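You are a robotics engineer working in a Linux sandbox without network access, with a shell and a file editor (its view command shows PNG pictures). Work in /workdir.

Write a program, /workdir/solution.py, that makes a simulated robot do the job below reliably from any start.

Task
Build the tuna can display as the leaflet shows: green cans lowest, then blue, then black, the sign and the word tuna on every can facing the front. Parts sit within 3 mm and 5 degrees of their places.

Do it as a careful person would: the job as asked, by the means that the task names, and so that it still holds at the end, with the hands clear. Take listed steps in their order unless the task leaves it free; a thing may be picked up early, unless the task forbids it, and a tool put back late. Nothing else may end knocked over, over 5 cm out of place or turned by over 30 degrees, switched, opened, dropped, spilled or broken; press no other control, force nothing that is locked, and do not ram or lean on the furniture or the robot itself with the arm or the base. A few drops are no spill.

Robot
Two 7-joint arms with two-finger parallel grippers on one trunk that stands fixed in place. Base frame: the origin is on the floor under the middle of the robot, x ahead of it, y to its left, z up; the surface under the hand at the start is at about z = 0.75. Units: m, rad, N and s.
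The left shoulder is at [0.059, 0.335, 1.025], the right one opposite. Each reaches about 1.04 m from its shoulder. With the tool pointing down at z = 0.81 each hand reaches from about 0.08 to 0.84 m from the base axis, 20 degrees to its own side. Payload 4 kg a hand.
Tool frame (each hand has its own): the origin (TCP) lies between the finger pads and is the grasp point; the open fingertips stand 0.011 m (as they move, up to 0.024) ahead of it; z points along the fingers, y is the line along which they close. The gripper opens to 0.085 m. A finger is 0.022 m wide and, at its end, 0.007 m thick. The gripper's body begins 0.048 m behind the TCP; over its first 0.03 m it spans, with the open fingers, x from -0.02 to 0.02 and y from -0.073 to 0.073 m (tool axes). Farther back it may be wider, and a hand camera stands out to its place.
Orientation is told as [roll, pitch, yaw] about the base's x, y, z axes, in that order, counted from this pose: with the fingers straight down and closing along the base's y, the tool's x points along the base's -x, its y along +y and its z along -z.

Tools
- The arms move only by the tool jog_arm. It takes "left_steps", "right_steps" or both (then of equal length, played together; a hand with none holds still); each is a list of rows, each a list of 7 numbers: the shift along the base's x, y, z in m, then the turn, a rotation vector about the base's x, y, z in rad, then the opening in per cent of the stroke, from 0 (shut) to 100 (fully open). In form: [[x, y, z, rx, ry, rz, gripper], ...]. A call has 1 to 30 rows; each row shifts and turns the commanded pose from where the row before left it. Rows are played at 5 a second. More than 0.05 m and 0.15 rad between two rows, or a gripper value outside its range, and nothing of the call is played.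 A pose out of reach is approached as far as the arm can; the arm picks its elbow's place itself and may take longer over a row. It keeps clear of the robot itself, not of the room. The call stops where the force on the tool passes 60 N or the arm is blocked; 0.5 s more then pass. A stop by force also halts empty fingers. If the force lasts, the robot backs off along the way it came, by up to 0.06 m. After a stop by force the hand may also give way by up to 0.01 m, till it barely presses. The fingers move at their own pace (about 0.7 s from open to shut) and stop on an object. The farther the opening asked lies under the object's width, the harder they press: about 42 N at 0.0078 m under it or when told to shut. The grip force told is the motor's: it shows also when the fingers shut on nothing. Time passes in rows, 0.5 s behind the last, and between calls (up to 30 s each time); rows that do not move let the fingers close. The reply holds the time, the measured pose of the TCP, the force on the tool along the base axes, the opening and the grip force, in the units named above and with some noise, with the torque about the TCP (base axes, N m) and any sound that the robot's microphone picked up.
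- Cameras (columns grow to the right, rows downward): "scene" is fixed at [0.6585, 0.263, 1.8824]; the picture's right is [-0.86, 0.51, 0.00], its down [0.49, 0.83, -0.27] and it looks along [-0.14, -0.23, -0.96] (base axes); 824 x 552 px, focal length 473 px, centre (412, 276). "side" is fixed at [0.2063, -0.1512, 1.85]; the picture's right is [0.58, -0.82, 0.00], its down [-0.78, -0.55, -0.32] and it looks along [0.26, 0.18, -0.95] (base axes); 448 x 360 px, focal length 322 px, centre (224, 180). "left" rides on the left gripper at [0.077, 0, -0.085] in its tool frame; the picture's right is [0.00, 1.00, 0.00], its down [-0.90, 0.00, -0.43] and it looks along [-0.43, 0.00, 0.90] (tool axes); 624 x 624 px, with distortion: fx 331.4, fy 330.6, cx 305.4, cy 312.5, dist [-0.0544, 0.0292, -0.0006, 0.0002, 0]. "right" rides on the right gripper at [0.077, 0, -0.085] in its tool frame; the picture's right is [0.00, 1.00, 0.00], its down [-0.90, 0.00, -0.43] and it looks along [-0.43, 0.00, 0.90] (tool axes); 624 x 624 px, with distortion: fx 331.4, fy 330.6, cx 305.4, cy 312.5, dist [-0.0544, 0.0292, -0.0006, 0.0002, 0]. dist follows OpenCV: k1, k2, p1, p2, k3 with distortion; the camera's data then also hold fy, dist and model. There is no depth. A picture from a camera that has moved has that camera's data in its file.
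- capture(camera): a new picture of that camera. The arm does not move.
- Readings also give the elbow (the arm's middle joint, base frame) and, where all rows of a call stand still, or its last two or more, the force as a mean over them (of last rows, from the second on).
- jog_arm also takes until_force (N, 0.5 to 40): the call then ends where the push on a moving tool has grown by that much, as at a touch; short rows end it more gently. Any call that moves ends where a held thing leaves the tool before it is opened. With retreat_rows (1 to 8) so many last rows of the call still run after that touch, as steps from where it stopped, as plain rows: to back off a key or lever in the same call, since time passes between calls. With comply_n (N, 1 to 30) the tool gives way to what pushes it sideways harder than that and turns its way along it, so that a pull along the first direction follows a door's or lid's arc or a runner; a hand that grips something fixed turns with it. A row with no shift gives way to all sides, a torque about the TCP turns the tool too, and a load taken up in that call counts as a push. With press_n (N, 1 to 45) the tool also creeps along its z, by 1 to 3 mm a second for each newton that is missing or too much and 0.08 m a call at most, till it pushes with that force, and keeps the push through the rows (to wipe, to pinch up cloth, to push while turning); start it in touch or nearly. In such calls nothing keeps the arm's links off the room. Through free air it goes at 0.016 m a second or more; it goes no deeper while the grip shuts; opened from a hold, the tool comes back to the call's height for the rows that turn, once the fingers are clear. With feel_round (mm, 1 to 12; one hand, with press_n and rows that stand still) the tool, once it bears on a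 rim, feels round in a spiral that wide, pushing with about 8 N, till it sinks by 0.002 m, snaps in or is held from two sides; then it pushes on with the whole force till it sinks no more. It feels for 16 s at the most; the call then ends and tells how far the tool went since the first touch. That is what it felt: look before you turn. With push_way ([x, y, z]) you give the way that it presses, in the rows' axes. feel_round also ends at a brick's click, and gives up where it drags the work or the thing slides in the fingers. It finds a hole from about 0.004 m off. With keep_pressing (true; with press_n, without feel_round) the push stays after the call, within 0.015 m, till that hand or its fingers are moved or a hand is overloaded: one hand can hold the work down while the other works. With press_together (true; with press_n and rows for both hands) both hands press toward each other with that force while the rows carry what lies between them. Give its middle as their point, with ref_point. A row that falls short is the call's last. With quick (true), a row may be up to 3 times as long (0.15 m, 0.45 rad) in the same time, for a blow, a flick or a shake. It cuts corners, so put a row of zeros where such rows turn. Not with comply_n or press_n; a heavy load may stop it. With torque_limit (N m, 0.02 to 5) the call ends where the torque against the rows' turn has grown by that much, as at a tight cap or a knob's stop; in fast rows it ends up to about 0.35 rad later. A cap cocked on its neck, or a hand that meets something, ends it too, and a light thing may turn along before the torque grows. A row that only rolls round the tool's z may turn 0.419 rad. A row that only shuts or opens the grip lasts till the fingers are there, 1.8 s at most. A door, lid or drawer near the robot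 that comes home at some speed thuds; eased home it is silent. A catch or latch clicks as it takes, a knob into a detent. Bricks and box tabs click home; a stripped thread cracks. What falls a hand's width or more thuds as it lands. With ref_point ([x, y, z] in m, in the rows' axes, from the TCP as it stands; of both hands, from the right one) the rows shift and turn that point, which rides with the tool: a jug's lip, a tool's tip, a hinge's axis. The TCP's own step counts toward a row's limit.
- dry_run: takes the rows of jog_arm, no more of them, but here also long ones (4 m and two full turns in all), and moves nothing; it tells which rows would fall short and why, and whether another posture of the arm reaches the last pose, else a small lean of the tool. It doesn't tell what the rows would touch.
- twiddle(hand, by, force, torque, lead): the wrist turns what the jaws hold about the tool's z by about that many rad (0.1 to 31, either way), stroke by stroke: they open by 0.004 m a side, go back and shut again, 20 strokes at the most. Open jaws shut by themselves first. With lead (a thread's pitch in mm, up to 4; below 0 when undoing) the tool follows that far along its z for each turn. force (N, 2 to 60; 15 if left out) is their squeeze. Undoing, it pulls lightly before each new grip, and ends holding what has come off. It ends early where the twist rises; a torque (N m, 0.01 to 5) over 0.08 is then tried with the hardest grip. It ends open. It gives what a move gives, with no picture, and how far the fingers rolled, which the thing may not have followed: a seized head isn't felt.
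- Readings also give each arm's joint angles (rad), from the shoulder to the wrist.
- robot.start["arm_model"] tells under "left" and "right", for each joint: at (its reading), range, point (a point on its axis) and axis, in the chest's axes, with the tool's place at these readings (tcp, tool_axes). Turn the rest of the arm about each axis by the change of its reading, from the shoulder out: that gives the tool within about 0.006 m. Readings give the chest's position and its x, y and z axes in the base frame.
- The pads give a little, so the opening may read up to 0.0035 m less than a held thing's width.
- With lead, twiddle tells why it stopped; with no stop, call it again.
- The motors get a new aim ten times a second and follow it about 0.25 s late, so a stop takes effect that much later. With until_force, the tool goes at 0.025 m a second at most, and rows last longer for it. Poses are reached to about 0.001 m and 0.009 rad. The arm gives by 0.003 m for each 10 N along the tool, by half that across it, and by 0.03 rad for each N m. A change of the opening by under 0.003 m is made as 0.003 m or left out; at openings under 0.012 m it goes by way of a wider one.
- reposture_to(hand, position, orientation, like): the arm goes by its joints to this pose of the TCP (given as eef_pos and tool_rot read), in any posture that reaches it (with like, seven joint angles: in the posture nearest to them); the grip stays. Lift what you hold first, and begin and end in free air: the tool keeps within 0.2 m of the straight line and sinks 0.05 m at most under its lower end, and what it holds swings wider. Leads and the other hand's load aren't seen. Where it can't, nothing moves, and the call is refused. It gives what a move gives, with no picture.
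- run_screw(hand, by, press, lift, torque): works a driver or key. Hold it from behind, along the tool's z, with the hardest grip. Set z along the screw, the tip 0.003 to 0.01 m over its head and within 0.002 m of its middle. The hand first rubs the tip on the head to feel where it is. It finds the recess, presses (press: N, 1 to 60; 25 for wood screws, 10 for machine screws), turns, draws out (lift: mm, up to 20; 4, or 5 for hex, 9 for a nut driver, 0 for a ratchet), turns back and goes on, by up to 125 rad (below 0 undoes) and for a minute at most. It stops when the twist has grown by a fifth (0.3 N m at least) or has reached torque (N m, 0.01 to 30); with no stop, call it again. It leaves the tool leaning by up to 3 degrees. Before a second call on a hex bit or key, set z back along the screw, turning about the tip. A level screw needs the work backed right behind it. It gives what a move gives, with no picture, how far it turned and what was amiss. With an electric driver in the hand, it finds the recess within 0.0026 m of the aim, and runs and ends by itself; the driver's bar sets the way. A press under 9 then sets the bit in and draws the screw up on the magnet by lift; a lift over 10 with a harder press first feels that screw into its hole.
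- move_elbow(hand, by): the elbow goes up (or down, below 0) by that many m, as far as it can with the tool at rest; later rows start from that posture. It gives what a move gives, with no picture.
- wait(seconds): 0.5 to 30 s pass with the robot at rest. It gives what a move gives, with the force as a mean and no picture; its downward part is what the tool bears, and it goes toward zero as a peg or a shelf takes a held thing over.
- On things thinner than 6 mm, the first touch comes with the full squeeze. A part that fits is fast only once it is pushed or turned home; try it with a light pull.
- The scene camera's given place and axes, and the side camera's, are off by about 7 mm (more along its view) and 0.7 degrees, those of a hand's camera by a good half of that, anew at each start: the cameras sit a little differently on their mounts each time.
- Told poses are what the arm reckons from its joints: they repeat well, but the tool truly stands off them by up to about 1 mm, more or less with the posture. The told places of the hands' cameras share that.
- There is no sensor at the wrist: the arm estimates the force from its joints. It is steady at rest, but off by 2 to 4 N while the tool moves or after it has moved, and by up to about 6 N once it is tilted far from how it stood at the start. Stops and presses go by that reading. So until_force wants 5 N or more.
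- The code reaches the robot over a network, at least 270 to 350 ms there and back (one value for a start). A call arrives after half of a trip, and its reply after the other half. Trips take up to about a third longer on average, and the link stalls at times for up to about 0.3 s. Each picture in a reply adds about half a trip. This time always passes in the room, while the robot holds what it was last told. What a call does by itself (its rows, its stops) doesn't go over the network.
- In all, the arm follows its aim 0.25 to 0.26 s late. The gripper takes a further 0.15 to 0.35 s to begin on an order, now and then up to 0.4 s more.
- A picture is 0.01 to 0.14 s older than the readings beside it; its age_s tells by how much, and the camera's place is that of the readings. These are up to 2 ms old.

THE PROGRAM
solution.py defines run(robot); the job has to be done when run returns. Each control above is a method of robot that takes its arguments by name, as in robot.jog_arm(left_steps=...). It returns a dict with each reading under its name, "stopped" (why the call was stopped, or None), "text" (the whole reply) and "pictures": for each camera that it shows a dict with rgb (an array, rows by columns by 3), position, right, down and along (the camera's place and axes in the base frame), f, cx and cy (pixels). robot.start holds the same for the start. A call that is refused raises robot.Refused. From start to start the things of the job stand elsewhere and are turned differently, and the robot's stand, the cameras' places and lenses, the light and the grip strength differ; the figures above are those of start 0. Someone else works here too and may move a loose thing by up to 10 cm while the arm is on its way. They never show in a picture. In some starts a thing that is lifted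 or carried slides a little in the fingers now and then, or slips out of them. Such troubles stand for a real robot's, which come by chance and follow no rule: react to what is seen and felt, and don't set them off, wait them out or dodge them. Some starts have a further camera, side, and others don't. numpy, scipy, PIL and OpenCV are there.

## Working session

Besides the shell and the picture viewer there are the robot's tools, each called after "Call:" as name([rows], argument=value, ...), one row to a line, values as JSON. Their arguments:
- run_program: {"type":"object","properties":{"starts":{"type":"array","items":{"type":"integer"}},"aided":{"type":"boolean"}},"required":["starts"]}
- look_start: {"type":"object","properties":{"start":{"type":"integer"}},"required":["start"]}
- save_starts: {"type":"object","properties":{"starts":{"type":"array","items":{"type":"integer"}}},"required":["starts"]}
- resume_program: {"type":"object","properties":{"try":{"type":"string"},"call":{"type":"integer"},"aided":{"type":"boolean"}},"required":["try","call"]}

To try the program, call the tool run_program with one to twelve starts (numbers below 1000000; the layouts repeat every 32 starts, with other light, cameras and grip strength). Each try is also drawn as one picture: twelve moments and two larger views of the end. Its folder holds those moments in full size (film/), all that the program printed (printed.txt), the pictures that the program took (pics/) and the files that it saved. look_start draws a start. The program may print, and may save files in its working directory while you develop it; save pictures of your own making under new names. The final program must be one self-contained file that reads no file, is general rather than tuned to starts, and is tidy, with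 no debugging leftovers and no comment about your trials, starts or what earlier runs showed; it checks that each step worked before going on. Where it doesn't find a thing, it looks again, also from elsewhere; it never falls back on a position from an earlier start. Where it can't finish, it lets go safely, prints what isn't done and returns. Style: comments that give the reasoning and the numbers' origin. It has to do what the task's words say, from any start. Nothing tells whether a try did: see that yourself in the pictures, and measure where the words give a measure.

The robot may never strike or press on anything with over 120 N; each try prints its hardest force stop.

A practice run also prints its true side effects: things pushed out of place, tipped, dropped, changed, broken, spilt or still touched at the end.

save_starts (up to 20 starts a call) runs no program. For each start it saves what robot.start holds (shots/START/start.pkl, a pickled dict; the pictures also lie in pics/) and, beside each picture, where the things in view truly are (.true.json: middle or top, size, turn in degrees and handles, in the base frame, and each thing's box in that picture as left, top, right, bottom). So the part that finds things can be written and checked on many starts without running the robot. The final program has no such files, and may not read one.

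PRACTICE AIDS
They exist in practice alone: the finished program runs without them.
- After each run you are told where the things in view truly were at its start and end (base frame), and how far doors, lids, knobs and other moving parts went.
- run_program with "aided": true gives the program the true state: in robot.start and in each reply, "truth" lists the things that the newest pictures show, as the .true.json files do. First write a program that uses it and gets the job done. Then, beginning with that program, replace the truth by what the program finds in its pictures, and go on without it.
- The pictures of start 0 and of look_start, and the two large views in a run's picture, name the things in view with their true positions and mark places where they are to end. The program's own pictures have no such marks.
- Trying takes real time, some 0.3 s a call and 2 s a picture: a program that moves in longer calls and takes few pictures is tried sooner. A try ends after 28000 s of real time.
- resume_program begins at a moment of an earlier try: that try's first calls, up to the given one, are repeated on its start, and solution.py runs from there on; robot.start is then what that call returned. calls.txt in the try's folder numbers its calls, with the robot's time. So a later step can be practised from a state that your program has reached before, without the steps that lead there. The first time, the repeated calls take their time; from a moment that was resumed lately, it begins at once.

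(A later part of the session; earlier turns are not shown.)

```bash
cd /workdir && sed -n 275,300p src/e_plan.py; sed -n 1,235p src/f_job.py
```

```text
                or direct(far)
                or self.plan_stopover(near, thing, laid_out, lambda: direct(far))
                or self.plan_stopover(far, thing, laid_out, lambda: direct(far)))

    def plan_clearing(self, thing):
        """A move that takes a neighbour out of the fingers' way, or None."""
        gaps = {other: clearance(thing.skin, [other]) for other in self.loose if other is not thing}
        for other, arm in itertools.product(sorted(gaps, key=gaps.get), self.arms):
            if gaps[other] < 0.05 and self.is_near(arm, other):
                plan = self.plan_stopover(arm, other, [levelled(other)], lambda: clearance(thing.skin, [other]) > 0.05)
                if plan:
                    return plan
        return None

    def choose(self, kind, goal):
        things = sorted((thing for thing in self.loose if thing.kind == kind),
                        key=lambda thing: distance(thing.pose, goal.pose()))
        moves = (self.plan_move(thing, goal) for thing in things)
        return next(filter(None, itertools.chain(moves, map(self.plan_clearing, things))), None)


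from e_plan import *  # DEV
# ---------------------------------------------------------------------------- the job

class Mishap(Exception):
    """A step didn't work; it is tried again after a fresh look."""


class Stuck(Exception):
    """The job can't go on."""


# Tool poses (x and y from the bench's origin, z, yaw, lean) for the left hand; the right one
# mirrors them. Calibrating needs the leaflet seen from many directions.
LEAFLET_VIEWS = [(-.30, .10, .98, -10, 25), (-.30, -.02, .90, 15, 25), (-.29, .04, .92, 55, 15),
                 (-.29, .06, .90, 100, 0), (-.30, .03, .93, 150, -20), (-.32, .08, .89, 10, 5)]
TABLE_VIEWS = [(-.36, .26, .93, 10, 20), (-.28, .27, 1.0, 15, 5), (-.27, .40, .98, 25, 5),
               (-.20, .36, .95, 20, 15)]
MORE_TABLE_VIEWS = [(-.27, .30, .93, 70, 10), (-.25, .38, .95, 120, -10), (-.38, .38, .90, 20, 10)]
MIDDLE_VIEWS = [(-.38, .02, .98, 10, 20), (-.32, .12, 1.02, 15, 5), (-.27, .16, .98, -10, 15)]
# These count from the post's axis, and stand higher by as much as the part that they are to show.
DISPLAY_VIEWS = [(-.06, .10, .85, -65, 32), (-.115, .035, .85, -22, 32), (-.115, -.04, .85, 22, 32)]

TOUCH = 8         # N; the force reading is off by up to 4 N while the arm moves
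SLOW = 1.5 * MM   # a row's length where a part may touch: a stop takes effect after 0.25 s
NUDGES = [(0, 0), (1.2, 0), (-1.2, 0), (0, 1.1), (0, -1.1), (2.4, 0), (-2.4, 0)]  # mm


class Job:
    def __init__(self, robot):
        self.robot = robot
        self.arms = [Arm(robot, "left"), Arm(robot, "right")]
        self.scene = None
        self.begun = None    # the plan that is under way
        self.carried = None  # the same, while its part is in the fingers
        self.sign_limit = 1.7 * MM  # of the 3 mm that are allowed, the rest is for the error of measuring
        self.sign_limit = 0.8 * MM  # DEV

    # ------------------------------------------------------------------------ getting about

    def easiest_first(self, arm, paths):
        strained = []
        for path in paths:
            strain = self.scene.strain(arm, path)
            if strain <= 1:
                yield path
            else:
                strained.append((strain + 0.05 * len(strained), path))
        yield from (path for _, path in sorted(strained, key=lambda pair: pair[0]))

    def travel(self, arm, pose, unwind=False):
        """Along a free path; False if there is none. With unwind, the wrist ends as at home."""
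        thing = self.carried.thing if self.carried and self.carried.arm is arm else None
        load = thing and thing.at(inv(self.carried.held))
        opening = arm.opening if thing else arm.asked_opening
        for _ in range(2):
            routes = self.scene.free_routes(arm, arm.joints, arm.tool, pose, opening, thing, load)
            paths = (path for path, joints in routes if not unwind or abs(joints - arm.POSTURE)[4:].max() < 1.5)
            path = next(filter(arm.can_play, self.easiest_first(arm, itertools.islice(paths, 8))), None)
            if path is None:
                break
            _ = arm.follow(arm.joints, path)[-1]  # DEV
            if not arm.play(arm.paced(path)):
                raise Mishap(f"The {arm.name} arm was {arm.stopped}.")
            if abs(arm.joints - _).max() > 0.3: note("joints differ", arm.joints, _)  # DEV
            if distance(arm.tool, pose) < 0.01 and angle(arm.tool, pose) < 4:
                return True
            print("   SHORT", arm.joints)  # DEV
        note("no route", arm.name, unwind, pose)  # DEV
        return False

    def feel_to(self, arm, pose, step):
        """Goes straight, unless the hand meets something. The force reading wanders, so only a
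        second stop counts."""
        return any(arm.move(pose, step, until_force=TOUCH) for _ in range(2))

    def park(self, arm):
        """Out of the other arm's way, and back to the posture that the joints drift away from."""
        for _ in range(3):
            unturned = tool_pose(*origin(arm.home), yaw_of(arm.tool))
            if (distance(arm.tool, arm.home) < 0.02 or self.travel(arm, arm.home, unwind=True)
                    or self.travel(arm, unturned)):
                return arm.straighten()
            self.feel_to(arm, shift(-0.02, 0, 0.05) @ arm.tool, 5 * MM)
        raise Stuck(f"The {arm.name} arm has no free way back.")

    def call(self, arm):
        """Leaves the bench to this arm."""
        for other in self.arms:
            if other is not arm:
                self.park(other)

    def tour(self, arm, spots, frame=None):
        self.call(arm)
        arm.asked_opening = FULL_OPENING
        frame = self.scene.bench.pose if frame is None else frame
        poses = [frame @ tool_pose(x, arm.side * y, z - TABLE_Z, arm.side * yaw, lean)
                 for x, y, z, yaw, lean in spots]
        return [arm.look() for pose in poses if self.travel(arm, pose)]

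    # ------------------------------------------------------------------------ looking round

    def get_ready(self):
        views = [View(self.robot.start["pictures"][arm.name], arm.opening, np.eye(4)) for arm in self.arms]
        for arm in self.arms:
            arm.straighten()
        for _ in range(2):
            views += [arm.look() for arm in self.arms]
            bench = find_bench(views)
            note("bench", bench)  # DEV
            if bench:
                break
            for arm in self.arms:
                arm.move(shift(0.05, -0.08 * arm.side, 0.05) @ arm.tool)
        else:
            raise Stuck("The bench isn't to be seen.")
        self.scene = Scene(self.arms, bench)
        views = [view for arm in self.arms for view in self.calibrate(arm)]
        face = replace(self.scene.leaflet, shape=LEAFLET_FACE)
        self.scene.leaflet.pose = fit(face, views, slide=0.04, twist=3)[0].pose
        self.scene.built = [self.find_base(views)]
        views = [view for arm in self.arms for view in self.survey(arm)]
        self.scene.bench = fit_bench(*bench.pose[:2, 3], views, self.scene.besides())
        note("bench", self.scene.bench)  # DEV
        self.find_missing(self.arms[1])

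    def calibrate(self, arm):
        views = []
        for rise in (0, 0.03):
            views += self.tour(arm, np.add(LEAFLET_VIEWS, [0, rise, rise, 0, 0]))
            for _ in range(2):  # the second round matches better, as it starts from the first
                arm.mount_error, scatter = calibrate(views, self.scene.leaflet.pose)
                for view in views:
                    view.pose = view.told @ arm.mount_error
            note("calibrated", len(views), scatter * 1000)  # DEV
            if scatter < 0.4 * MM:
                return views
        raise Stuck(f"The {arm.name} camera can't be calibrated.")

    def find_base(self, views):
        x, y, _ = origin(self.scene.bench.pose)
        for arm in (*self.arms, None):
            found = find_parts(Search(views, (x - 0.43, x - 0.15), (y - 0.3, y + 0.3), 2 * MM), ["base"], [])
            note("base", *found)  # DEV
            if found:
                return found[0]
            views = arm and self.tour(arm, MIDDLE_VIEWS)
        raise Stuck("The display's base isn't to be seen.")

    def survey(self, arm, spots=TABLE_VIEWS, fallen=False):
        """Looks for the missing parts on this arm's half of the bench."""
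        scene = self.scene
        views = self.tour(arm, spots)
        x, y, _ = origin(scene.bench.pose)
        search = Search(views, (x - 0.44, x + 0.02), sorted([y - 0.1 * arm.side, y + 0.62 * arm.side]),
                        2 * MM, [scene.leaflet])
        scene.loose += find_parts(search, scene.missing, scene.besides(), fallen)
        note("survey", *[t for t in scene.loose if scene.is_near(arm, t)])  # DEV
        return views

    def find_missing(self, first):
        """Looks for parts that aren't accounted for: first with this arm, then from elsewhere."""
        for arm in sorted(self.arms, key=lambda arm: arm is not first):
            for spots in (TABLE_VIEWS, MORE_TABLE_VIEWS, MIDDLE_VIEWS):
                if self.scene.missing:
                    if spots is not TABLE_VIEWS: print("   MISSING", self.scene.missing)  # DEV
                    self.park(arm)
                    self.survey(arm, spots, fallen=True)

    def refit(self, thing, views, slide, pose, firm=(0.3 * MM, 0.1)):
        """A thing fitted anew near this pose, with the fit's quality."""
        others = self.scene.besides(thing)
        found, quality = fit(thing.at(pose), views, others, slide=slide, twist=4, firm=firm)
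        if thing.kind in CANS:
            turned, match = read_label(found, views, others)
            found = turned if match > 0.55 else found
        return found, quality

    # ------------------------------------------------------------------------ picking up

    def pick(self, plan):
        """Comes nearer in steps and looks at each, since someone may move the part meanwhile."""
        arm, thing, grip = plan.arm, plan.thing, plan.grip
        self.begun, planned, views = plan, thing.pose, []
        arm.asked_opening = grip.opening
        if not self.travel(arm, planned @ grip.before @ shift(z=-APPROACH)):
            raise Mishap(f"No free way to the {thing.kind}.")
        for back in (0.04, 0.0, None):
            views.append(arm.look())
            found, quality = self.refit(thing, views[-1:], 6 * MM, thing.pose)
            if quality < 0.4 or distance(found.pose, planned) > 6 * MM or angle(found.pose, planned) > 8:
                note("pick?", back, quality, found)  # DEV
                raise Mishap(f"The {thing.kind} isn't as it was.")
            if distance(found.pose, thing.pose) > 2 * MM:
                views = views[-1:]
            thing.pose = found.pose
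            if len(views) > 1:  # two views also tell how high the hand truly is
                thing.pose = self.refit(thing, views, 2 * MM, thing.pose, (MM, 0.1))[0].pose
            aim = thing.pose @ grip.before @ shift(z=-(back or 0))
            if back is not None and not self.feel_to(arm, aim, 5 * MM):
                if distance(arm.tool, aim) > 4 * MM:
                    raise Mishap(f"The fingers met something beside the {thing.kind}.")
                arm.move(shift(z=MM) @ arm.tool)  # so near the end, that was the table
        note("pick", quality, thing)  # DEV
        plan.picked = thing.at(thing.pose), views[-1]
        arm.grip(0)
        note("gripped", arm.opening * 1000, arm.force)  # DEV
        if abs(arm.opening - grip.width) > 4 * MM:
            raise Mishap(f"The fingers didn't get the {thing.kind}.")
        if thing.kind not in CANS:  # the fingers have pushed it to their middle
            found, _ = self.refit(thing, [arm.look()], 3 * MM, arm.tool @ inv(grip.held), (0.5 * MM, 0.4))
            note("centred", _, found, grip.held @ inv(arm.tool) @ found.pose)  # DEV
            plan.grip = replace(grip, held=inv(found.pose) @ arm.tool)
        self.carried, plan.held = plan, plan.grip.held

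    def lift(self, plan):
        """Straight up and free. From the post that goes slowly, or the hand would stray and jam it."""
        rise = self.scene.lift(plan.part_pose)
        return plan.arm.move(rise @ plan.arm.tool, 0.015 if rise[2, 3] == LIFT else 3 * MM)

    # ------------------------------------------------------------------------ putting down

    def holds(self, plan):
        return plan.arm.opening > plan.grip.width - 6 * MM

    def look_at_held(self, plan):
        """Takes a view and finds the part in the fingers in it. If it has slid, the plan's grip
        is put right. In that view the part then counts as a piece of the hand."""
        arm, thing = plan.arm, plan.thing
        view = arm.look()
        if not self.holds(plan):
            raise Mishap(f"The {thing.kind} has slipped out of the fingers.")
        guess = thing.at(arm.tool @ inv(plan.grip.held))
        found = track_label(*plan.picked, guess, view) if thing.kind in CANS else None
        quality = 9  # DEV
        if found is None:
```

```bash
cd /workdir && cat src/d_arm.py; cat dev/replay.py
```

```text
from c_find import *  # DEV
# ---------------------------------------------------------------------------- an arm

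class Arm:
    """One arm: its readings, a model of how it will move, and the calls that move it."""

    REACH = 0.722        # shoulder to wrist; stretched it is 0.735, where the arm can't steer
    WRIST = 0.31         # from the TCP back to the wrist joint
    POSTURE = [0.0, 0.0, 0.0, 1.8, 0.0, 1.4, 2.8]  # the joints at home

    def __init__(self, robot, name):
        self.robot, self.name, self.side = robot, name, 1 if name == "left" else -1
        model = robot.start["arm_model"][name]
        chest = shift(*robot.start["chest position"])
        self.points = apply(chest, model["point"])
        self.axes = unit(np.array(model["axis"]))
        self.modelled_at = np.array(model["at"])
        self.low, self.high = np.add(model["range"], [0.2, -0.2]).T  # the robot shuns the ends
        self.modelled_tool = chest @ shift(*model["tcp"])
        self.modelled_tool[:3, :3] = Rotation.from_matrix(np.array(model["tool_axes"]).T).as_matrix()
        self.home = tool_pose(0.36, 0.33 * self.side, 1.08, 20 * self.side)
        self.mount_error = np.eye(4)
        self.asked_opening = FULL_OPENING
        self.read(robot.start)

    def read(self, reply):
        self.joints = np.array(reply[self.name + "_joint angles"])
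        roll, pitch, yaw = np.degrees(reply[self.name + "_tool_rot"])
        self.tool = tool_pose(*reply[self.name + "_eef_pos"], yaw, -pitch, roll)
        self.opening = reply[self.name + "_opening"]
        self.force = np.array(reply[self.name + "_contact_force"])
        self.stopped = reply["stopped"]

    def chain(self, joints):
        """The tool's pose, and a point on each joint's axis and that axis, at these angles."""
        turns = Rotation.from_rotvec(self.axes * (joints - self.modelled_at)[:, None]).as_matrix()
        pose, points, axes = np.eye(4), np.zeros((7, 3)), np.zeros((7, 3))
        for i, (point, axis, matrix) in enumerate(zip(self.points, self.axes, turns)):
            points[i], axes[i] = pose[:3, :3] @ point + pose[:3, 3], pose[:3, :3] @ axis
            pose[:3, :3] = pose[:3, :3] @ matrix
            pose[:3, 3] = points[i] - pose[:3, :3] @ point
        return pose @ self.modelled_tool, points, axes

    def follow(self, joints, poses):
        """The joint angles at each pose of a path, or None if the arm can't keep to it. Like the
        robot, this takes the smallest joint steps and works round a joint that is at its end."""
        result = []
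        for pose in poses:
            before = joints
            for _ in range(6):
                tool, points, axes = self.chain(joints)
                miss = np.r_[origin(pose) - origin(tool), rotation_between(tool, pose)]
                if np.linalg.norm(miss) < 0.002:
                    break
                jacobian = np.r_[np.cross(axes, origin(tool) - points).T, axes.T]
                for _ in range(2):
                    step = jacobian.T @ np.linalg.solve(jacobian @ jacobian.T + 1e-5 * np.eye(6), miss)
                    at_end = ((joints <= self.low) & (step < 0)) | ((joints >= self.high) & (step > 0))
                    jacobian[:, at_end] = 0
                joints = np.clip(joints + step, self.low, self.high)
            else:
                return None
            if abs(joints - before).max() > 0.7:  # so fast only close to a singular posture
                return None
            result.append(joints)
        return np.array(result)

    def reaches(self, pose):
        return 0.28 < np.linalg.norm(apply(pose, [0, 0, -self.WRIST]) - self.points[1]) < self.REACH

    def may_spin(self, joints, poses):
        """A quick test before follow: the path is in reach and doesn't wind the wrist far too far."""
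        spin = sum(np.arctan2(b[:3, 0] @ a[:3, 1], b[:3, 0] @ a[:3, 0]) for a, b in zip(poses, poses[1:]))
        sense = self.axes[6] @ self.modelled_tool[:3, 2]
        return abs(joints[6] + sense * spin) < self.high[6] + 2 and all(map(self.reaches, poses[1:]))

    def paced(self, poses):
        """The same path, with more rows where a joint would have to go faster than 1.25 rad/s."""
        steps = abs(np.diff(self.follow(self.joints, poses), axis=0, prepend=[self.joints])).max(axis=1)
        return [pose for a, b, step in zip([self.tool, *poses], poses, steps)
                for pose in line(a, b, 0.05, rows=int(step / 0.25) + 1)]

    def rows(self, poses):
        percent = float(np.clip(100 * self.asked_opening / FULL_OPENING, 0, 100))
        return [[*(origin(b) - origin(a)).tolist(), *rotation_between(a, b).round(6).tolist(), percent]
                for a, b in zip([self.tool, *poses], poses)]

    def can_play(self, poses):
        """Asks the robot itself: near a singular posture its joints may go another way."""
        some = poses[::-1][::1 + len(poses) // 30][::-1]
        return f"{self.name} hand would fall short" not in self.robot.dry_run(**{self.name + "_steps": self.rows(some)})

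    def play(self, poses, **options):
        """Goes through the poses. False if the robot stopped it."""
        rows = self.rows(poses)
        for first in range(0, len(rows), 30):
            self.read(self.robot.jog_arm(**{self.name + "_steps": rows[first:first + 30]}, **options))
            if self.stopped:
                return False
        return True

    def move(self, pose, step=0.03, **options):
        return self.play(line(self.tool, pose, step), **options)

    def reposture(self, x, z, lean, like):
        yaw = np.radians(yaw_of(self.home))
        try:
            self.read(self.robot.reposture_to(hand=self.name, position=[x, self.home[1, 3], z],
                                              orientation=[0.0, -np.radians(lean), yaw], like=list(like)))
        except self.robot.Refused:
            print("   REFUSED reposture", lean, self.joints)  # DEV
            return False
        return True

    def straighten(self):
        """From high above the bench: to the home pose with the elbow up and the wrist unwound."""
        x, y, z = origin(self.home)
        if distance(self.tool, self.home) < 0.02 and abs(self.joints - self.POSTURE).max() < 0.4:
            return
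        if self.reposture(x, z, 0, self.POSTURE):
            return
        # A wrist that is bent backward can only be rolled over while it is nearly straight.
        self.move(tool_pose(x, y, z, yaw_of(self.tool)))
        for like in (self.joints, self.POSTURE):
            self.reposture(0.58, 1.25, 70, like)
        if not self.reposture(x, z, 0, self.POSTURE):
            self.reposture(x, z, 0, self.joints)

    def grip(self, opening):
        self.asked_opening = opening
        self.play([self.tool] * 2)

    def rest(self, seconds=0.5):
        self.read(self.robot.wait(seconds=seconds))

    def look(self):
        """The arm is still creeping when a move returns, and a picture is older than its pose."""
        self.rest()
        picture = self.robot.capture(camera=self.name)["pictures"][self.name]
        return View(picture, self.opening, self.mount_error)


from fake import *
def scene_at(R,n,k=0):
    st=R.state(n,k);r=R_();r.start=pickle.load(open('/workdir/shots/0/start.pkl','rb'))
    arms=[Arm(r,'left'),Arm(r,'right')]
    S=Scene(arms,Thing('bench',BENCH,st.bench));S.built,S.loose=st.built,st.loose
    for a in arms: a.tool,a.joints=st.tool[a.name],st.joints[a.name]
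    return S
class R_: pass
def why(S,a,t,g):
    tool=t.pose@g.before;out=[]
    for T,op in [(tool,g.opening),(tool@shift(z=-APPROACH),g.opening),(S.lift(t.pose)@tool,g.width)]:
        if not a.reaches(T): out.append('reach')
        for o in S.obstacles(a,t)+[S.bench]:
            c=hand_clearance(T,op,[o])
            if c<0: out.append(f'{o.kind}{c*1000:.1f}')
    return out
```

```bash
cd /workdir && cat src/a_geo.py
```

```text
"""Builds the tuna can display: post, green cans, long shelf, blue cans, short shelf,
black cans, sign, in the leaflet's order.

The fits leave less than a millimetre of play, so both hand cameras are calibrated first.
Every part is found by fitting the edges of its shape to pictures: on the table, again in
the fingers together with its place, and a last time after it has been let go. A part that
cannot go to its place with one grip is first set down nearer and turned.

Poses are 4 x 4 matrices in the base frame, in metres; angles are in degrees. A part's own
x points to its back, y to the left and z up, so at yaw 0 it faces the robot.
"""
import functools
import itertools
from collections import Counter
from dataclasses import dataclass, replace

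import cv2
import numpy as np
from scipy import fft, ndimage, optimize
from scipy.spatial.transform import Rotation

MM = 0.001


# ---------------------------------------------------------------------------- poses

def shift(x=0.0, y=0.0, z=0.0):
    pose = np.eye(4)
    pose[:3, 3] = x, y, z
    return pose


def rotate(vector):
    """The pose for a rotation vector in rad."""
    pose = np.eye(4)
    pose[:3, :3] = cv2.Rodrigues(np.array(vector, float))[0]
    return pose


def turn(axis, degrees):
    return rotate(np.eye(3)["xyz".index(axis)] * np.radians(degrees))


def inv(pose):
    return np.linalg.inv(pose)


def apply(pose, points):
    return np.asarray(points) @ pose[:3, :3].T + pose[:3, 3]


def origin(pose):
    return pose[:3, 3].copy()


def wrap(degrees):
    return (degrees + 180.0) % 360.0 - 180.0


def yaw_of(pose):
    return np.degrees(np.arctan2(-pose[0, 1], pose[1, 1]))


def tilt_of(pose):
    return np.degrees(np.arccos(np.clip(pose[2, 2], -1, 1)))


def rotation_between(a, b):
    return Rotation.from_matrix(b[:3, :3] @ a[:3, :3].T).as_rotvec()


def distance(a, b):
    return np.linalg.norm(origin(a) - origin(b))


def angle(a, b):
    return np.degrees(np.linalg.norm(rotation_between(a, b)))


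def unit(vectors):
    return vectors / (np.linalg.norm(vectors, axis=-1, keepdims=True) + 1e-12)


def tool_pose(x, y, z, yaw=0.0, lean=0.0, roll=0.0):
    """Fingers down. Yaw 0 has the camera toward the robot; the hand leans to the camera's side."""
    down = np.diag([-1.0, 1.0, -1.0, 1.0])
    return shift(x, y, z) @ turn("z", yaw) @ turn("y", -lean) @ turn("x", roll) @ down


def line(a, b, step=0.03, level=False, laps=0, rows=1):
    """Poses from a to b, one for each row of jog_arm. The spin about the tool's own axis (or,
    to keep a load level, about the vertical) is kept apart from the rest of the rotation, so
    that whole laps can be added to it: the wrist may have to go the long way round."""
    axis = np.array([0.0, 0.0, -1.0]) if level else a[:3, 2]
    *vector, scalar = Rotation.from_rotvec(rotation_between(a, b)).as_quat()
    spin = 2 * np.arctan2(axis @ vector, scalar) + 2 * np.pi * laps
    rest = rotation_between(a, rotate(-spin * axis) @ b)
    swept = abs(spin) + np.linalg.norm(rest)
    rows = int(np.ceil(max(distance(a, b) / step, swept / 0.14, rows) - 0.02))  # a row may turn 0.15 rad
    poses = []
    for s in np.arange(1, rows + 1) / rows:
        ahead = s * spin if level else spin
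        pose = rotate(ahead * axis) @ rotate(s * rest) @ rotate((s * spin - ahead) * axis) @ a
        pose[:3, 3] = (1 - s) * origin(a) + s * origin(b)
        poses.append(pose)
    return poses


# ---------------------------------------------------------------------------- shapes

class Boxes:
    """A solid made of boxes (x0, x1, y0, y1, z0, z1), given in mm."""

    def __init__(self, *boxes, spacing=3):
        corners = np.sort(np.array(boxes, float).reshape(-1, 3, 2), axis=2) * MM
        self.low, self.high = corners[..., 0], corners[..., 1]
        self.spacing = spacing * MM
        low, high = self.low.min(axis=0), self.high.max(axis=0)
        self.ball = (low + high) / 2, np.linalg.norm(high - low) / 2

    def distance(self, points):
        beyond = np.maximum(self.low[:, None] - points, points - self.high[:, None])
        outside = np.linalg.norm(np.maximum(beyond, 0), axis=2)
        return (outside + np.minimum(beyond.max(axis=2), 0)).min(axis=0)

    def hides(self, points, eye, grow):
        """For each point, whether the solid, grown by that much, is in the way to the eye."""
        ray = eye - points + 1e-12
        a = (self.low[:, None] - grow - points) / ray
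        b = (self.high[:, None] + grow - points) / ray
        enter, leave = np.minimum(a, b).max(axis=2), np.maximum(a, b).min(axis=2)
        return (np.maximum(enter, 0) < np.minimum(leave, 1)).any(axis=0)

    def skin(self):
        """Points on the surface, closer together than the thinnest part is thick."""
        points = []
        for low, high in zip(self.low, self.high):
            ticks = [np.linspace(a, b, int((b - a) / 0.009) + 2) for a, b in zip(low, high)]
            grid = np.stack(np.meshgrid(*ticks), axis=-1).reshape(-1, 3)
            points.append(grid[((grid == low) | (grid == high)).any(axis=1)])
        return np.concatenate(points)

    def ridges(self):
        """Points on the edges, the edges' directions, and their two faces' normals."""
        rows = []
        for (low, high), along in itertools.product(zip(self.low, self.high), range(3)):
            i, j = (along + 1) % 3, (along + 2) % 3
            count = int((high[along] - low[along]) / self.spacing)
            for si, sj in itertools.product((-1, 1), repeat=2):
                a, b = si * np.eye(3)[i], sj * np.eye(3)[j]
                for s in np.arange(1, count) / max(count, 1):
                    point = np.where(a + b > 0, high, low)
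                    point[along] += s * (high[along] - low[along])
                    rows.append((point, np.eye(3)[along], a, b))
        points, ways, a, b = np.array(rows).transpose(1, 0, 2)
        beyond, by_a, by_b = (self.distance(points + 0.2 * MM * probe) > 0 for probe in (a + b, a - b, b - a))
        convex, concave = beyond & by_a & by_b, ~beyond & (by_a != by_b)
        a[~by_a] *= -1
        b[~by_b] *= -1
        return [values[convex | concave] for values in (points, ways, a, b)]

    def ridges_seen(self, eye):
        points, _, a, b = self.ridges
        seen = ~self.hides(points + 0.05 * MM * (a + b), eye, 0)
        return [values[seen] for values in self.ridges]

    def edges(self, eye):
        """The edge points that the eye sees, and the edges' directions."""
        return self.ridges_seen(eye)[:2]


class Cylinder:
    """A solid round the z axis, given in mm."""

    def __init__(self, radius, bottom, top):
        self.radius, self.bottom, self.top = radius * MM, bottom * MM, top * MM
        self.ball = np.array([0, 0, bottom + top]) * MM / 2, np.hypot(radius, (top - bottom) / 2) * MM

    def distance(self, points):
        side = np.hypot(points[:, 0], points[:, 1]) - self.radius
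        ends = np.maximum(self.bottom - points[:, 2], points[:, 2] - self.top)
        return (np.hypot(np.maximum(side, 0), np.maximum(ends, 0))
                + np.minimum(np.maximum(side, ends), 0))

    def hides(self, points, eye, grow):
        ray = eye - points + 1e-12
        a, b = (ray[:, :2] ** 2).sum(axis=1), (ray * points)[:, :2].sum(axis=1)
        c = (points[:, :2] ** 2).sum(axis=1) - (self.radius + grow) ** 2
        root = np.sqrt(np.maximum(b * b - a * c, 0))
        ends = (np.array([[self.bottom - grow], [self.top + grow]]) - points[:, 2]) / ray[:, 2]
        enter = np.maximum((-b - root) / a, ends.min(axis=0))
        leave = np.minimum((-b + root) / a, ends.max(axis=0))
        return np.maximum(enter, 0) < np.minimum(leave, 1)

    def wall(self, radians, heights):
        radians, heights = np.broadcast_arrays(radians, heights)
        return np.stack([self.radius * np.cos(radians), self.radius * np.sin(radians), heights], -1)

    def skin(self):
        heights = np.linspace(self.bottom, self.top, int((self.top - self.bottom) / 0.02) + 2)
        return self.wall(np.radians(np.arange(0, 360, 15)), heights[:, None]).reshape(-1, 3)


@dataclass(eq=False)
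class Thing:
    kind: str
    shape: object
    pose: np.ndarray

    def at(self, pose):
        return replace(self, pose=pose)

    def flipped(self, axis):
        """The same outline, half a turn round one of its own axes."""
        centre = shift(*self.shape.ball[0])
        return self.at(self.pose @ centre @ turn(axis, 180) @ inv(centre))

    def hides(self, points, eye, grow=1.5 * MM):
        back = inv(self.pose)
        return self.shape.hides(apply(back, points), apply(back, eye), grow)

    @property
    def skin(self):
        return apply(self.pose, self.shape.skin)

    @property
    def middle(self):
        return apply(self.pose, self.shape.ball[0])


def clearance(points, things, margins=0.0, enough=0.06):
    """The smallest gap between the things and the points, each grown by its margin."""
    gap, margins = enough, np.broadcast_to(margins, len(points))
    for thing in things:
        local = (points - thing.pose[:3, 3]) @ thing.pose[:3, :3]
        centre, radius = thing.shape.ball
        offsets = local - centre
        near = np.einsum("ij,ij->i", offsets, offsets) < (radius + max(gap, 0) + margins) ** 2
        if near.any():
            gap = min(gap, (thing.shape.distance(local[near]) - margins[near]).min())
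    return gap


# ---------------------------------------------------------------------------- the kit
# Sizes in mm, measured in calibrated close-up pictures.

PITCH = 60           # from pocket to pocket
POCKET = 54.7        # inner width, for cans of 53
RIM = 4              # height of the pockets' rims
ROW_X = -52.3        # the pockets' middle, from the post
PLATE, SOCKET_TOP, SHELF_FLOOR, CAN_HEIGHT, POST_LENGTH = 14, 44, 7, 38, 164
SIGN_SOCKET = 20     # how far the sign goes down over the post
LABEL = Cylinder(25.65, 2, 34)  # a can's wall lies 1 mm inside its rims


class Can(Cylinder):
    def edges(self, eye):
        """The can's outline, the lid's two rings and the label's ends. The rest of the bare metal
        mirrors the room, so its edges come and go."""
        facing = np.arctan2(eye[1], eye[0])
        half = np.arccos(min(LABEL.radius / np.hypot(eye[0], eye[1]), 1))
        ring = np.radians(np.arange(-177, 180, 6))
        far, near = ring[abs(ring) > half], ring[abs(ring) < half - 0.15]
        arcs = [(far, 25.1, 37.2), (near, 25.1, 0.8), (ring[::2], 18.5, 35.7), (ring[::3], 11.5, 35.7),
                (near[::2], 25.65, 35.3), (near[1::2], 25.65, 33.9), (near, 25.65, 2.2)]
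        points = [Cylinder(radius, 0, 0).wall(facing + arc, z * MM) for arc, radius, z in arcs]
        ways = [unit(np.cross([0, 0, 1], p)) for p in points]
        for rim, way in zip(points[:2], ways):  # the rims are beads 2 mm thick
            rim += MM * unit(np.cross(way, eye - rim))
        if half > 0.5:
            points += [LABEL.wall(facing + side, np.linspace(4, 32, 11) * MM) for side in (-half, half)]
            ways += [np.tile([0.0, 0.0, 1.0], (22, 1))]
        return np.concatenate(points), np.concatenate(ways)


class Post(Boxes):
    def edges(self, eye):
        """It is so dark that only its outline shows: the edges with nothing of it behind them."""
        points, ways = super().edges(eye)
        outline = ~self.hides(points, 2 * points - eye, -0.05 * MM)
        return points[outline], ways[outline]


class Base(Boxes):
    def edges(self, eye):
        """The plate is rounded off by 2 mm, and its foot merges with its shadow: it has a sharp
        edge only where the line of sight grazes its top or a corner."""
        points, ways, a, b = self.ridges_seen(eye)
        on_a, on_b = (((eye - points) * normal).sum(axis=1, keepdims=True) for normal in (a, b))
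        plate = (points[:, 2] < (PLATE + 0.1) * MM) & (self.distance(points + [0, 0, MM]) > 0.1 * MM)
        plate |= points[:, 2] < (PLATE - 0.1) * MM
        sharp = ~plate | ((on_a * on_b < 0)[:, 0] & (points[:, 2] > 0))
        inset = 2 * MM * plate[:, None] * (a + b - unit(abs(on_b) * a + abs(on_a) * b))
        return (points - inset)[sharp], ways[sharp]


def pocket_rims(count, floor):
    front, back, top = ROW_X - POCKET / 2, ROW_X + POCKET / 2, floor + RIM
    middles = (np.arange(count) - (count - 1) / 2) * PITCH
    end = middles[-1] + POCKET / 2 + PITCH - POCKET
    boxes = [(front - 2, front, -end, end, floor, top), (back, back + 2, -end, end, floor, top)]
    return boxes + [(front, back, a, b, floor, top)
                    for a, b in zip([-end, *(middles + POCKET / 2)], [*(middles - POCKET / 2), end])]


def collar(front, side, bottom, top):
    """The four walls round a hole that leaves the post, 12 by 30, a play of 0.6 all round."""
    return [(front, -6.6, -side, side, bottom, top), (6.6, 13, -side, side, bottom, top),
            (-6.6, 6.6, -side, -15.6, bottom, top), (-6.6, 6.6, 15.6, side, bottom, top)]


def shelf(count):
    rims = pocket_rims(count, SHELF_FLOOR)
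    front, back, end = rims[0][0], rims[1][1], rims[0][3]
    return Boxes((front, back, -end, end, 0, SHELF_FLOOR), *rims,
                 *collar(back, 23, 0, SHELF_FLOOR + RIM))


# The base, the shelves and the sign have their origin on the post's axis, at their foot.
CAN = Can(26.5, 0, CAN_HEIGHT)
CANS = ("green can", "blue can", "black can")
SHAPES = {
    "base": Base((-92.2, 23.6, -135, 135, 0, PLATE), *pocket_rims(4, PLATE),
                 *collar(-12.5, 23.7, PLATE, SOCKET_TOP)),
    "post": Post((-6, 6, -15, 15, -80, 80), (-4, 4, -13, 13, -82, 82), spacing=2),  # chamfered ends
    "long shelf": shelf(3),
    "short shelf": shelf(2),
    "sign": Boxes((-12, 12, -65, 65, 0, 50)),
    **dict.fromkeys(CANS, CAN),
}
# In front of the leaflet, the sign's printed frame shows better than its cream outline.
FRAMED_SIGN = Boxes((-12, 12, -65, 65, 0, 50),
                    *((-12.3, -12, y - 0.7, y + 0.7, 2.2, 47.8) for y in (-62, 62)),
                    *((-12.3, -12, -62.7, 62.7, z - 0.7, z + 0.7) for z in (2.9, 47.1)))
KIT = Counter({"base": 1, "post": 1, "green can": 4, "long shelf": 1, "blue can": 3,
               "short shelf": 1, "black can": 2, "sign": 1})


def part(kind, pose):
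    return Thing(kind, SHAPES[kind], pose)


# The bench has its origin on its back edge. Walls run along that edge and the right one. The
# leaflet leans back by 30 degrees; SHEET is its face, from the foot, to within 3 cm.
TABLE_Z = 0.75
BENCH = Boxes((-415, 0, -603, 583, -25, 0), spacing=12)
SHEET = shift(-0.196, 0, 0.005) @ turn("y", -60)
SHEET_WIDTH, SHEET_HEIGHT = 0.42, 0.30
LEAFLET_FACE = Boxes((0, 300, -210, 210, -3, 0), spacing=6)
LEAFLET = Boxes((0, 300, -210, 210, -270, 0))  # with the room that its stand takes
WALLS = Boxes((0, 500, -1000, 2000, -750, 2000), (-2000, 500, -1000, -603, -750, 2000))


# ---------------------------------------------------------------------------- the hand

def tip_ahead(opening):
    """How far the fingertips stand ahead of the TCP. They swing on links 57 mm long, which
    gives the 11 mm (open) to 24 mm (shut) of the gripper's description."""
    return np.sqrt(0.0572 ** 2 - (opening / 2 - 0.005) ** 2) - 0.0322


@functools.lru_cache(maxsize=None)
def hand_pieces(opening_mm):
    """The hand in its tool frame, in mm, as measured in pictures from the other hand."""
    pad, tip = opening_mm / 2, tip_ahead(opening_mm * MM) / MM

    def link(y0, z0, y1, z1, half_width):
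        pose = shift(0, y0 * MM, z0 * MM) @ turn("x", np.degrees(np.arctan2(z1 - z0, y1 - y0)))
        return Boxes((-half_width, half_width, 0, np.hypot(y1 - y0, z1 - z0), -6, 6)), pose

    finger = [(Boxes((-11, 11, pad, pad + 7, tip - 38, tip),
                     (-9, 9, pad + 7, pad + 12, tip - 42, tip - 5),
                     (-14, 14, pad + 5, pad + 28, tip - 53, tip - 40)), np.eye(4)),
              link(pad + 9, tip - 40, 13, -75, 20),
              link(pad + 24, tip - 41, 59, tip - 98, 14)]
    pieces = [(shape, turn("z", side) @ pose) for side in (0, 180) for shape, pose in finger]
    body = Boxes((-16, 16, -22, 22, -60, -47),       # palm
                 (-18, 18, -55, 55, -100, -60),
                 (-56, -30, -18, 18, -118, -80),     # box opposite the camera
                 (35, 72, -46, 46, -166, -134))      # housing at the wrist
    pieces += [(body, np.eye(4)), (Cylinder(39, -240, -98), np.eye(4)),
               (Cylinder(52, -355, -240), np.eye(4))]
    return [Thing("hand", shape, pose) for shape, pose in pieces]


# The hand camera in the tool frame, as described; its case is a 26 mm cube behind the lens.
CAMERA_MOUNT = shift(0.0767, 0, -0.0843) @ turn("z", 90) @ turn("x", -25.5)
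CAMERA_CASE = Thing("hand", Boxes((-13, 13, -13, 13, -27, 0)), CAMERA_MOUNT)
FULL_OPENING = 0.085


@functools.lru_cache(maxsize=None)
def hand_skin(opening_mm):
    """Points on the hand, and a margin for each: 1 mm at the fingertips, 15 mm at the wrist."""
    points = np.concatenate([piece.skin for piece in hand_pieces(opening_mm) + [CAMERA_CASE]])
    return points, MM + 0.04 * (tip_ahead(opening_mm * MM) - points[:, 2])


def hand_clearance(tool, opening, things, enough=0.02):
    points, margins = hand_skin(round(opening / MM))
    return clearance(apply(tool, points), things, margins, enough)
```

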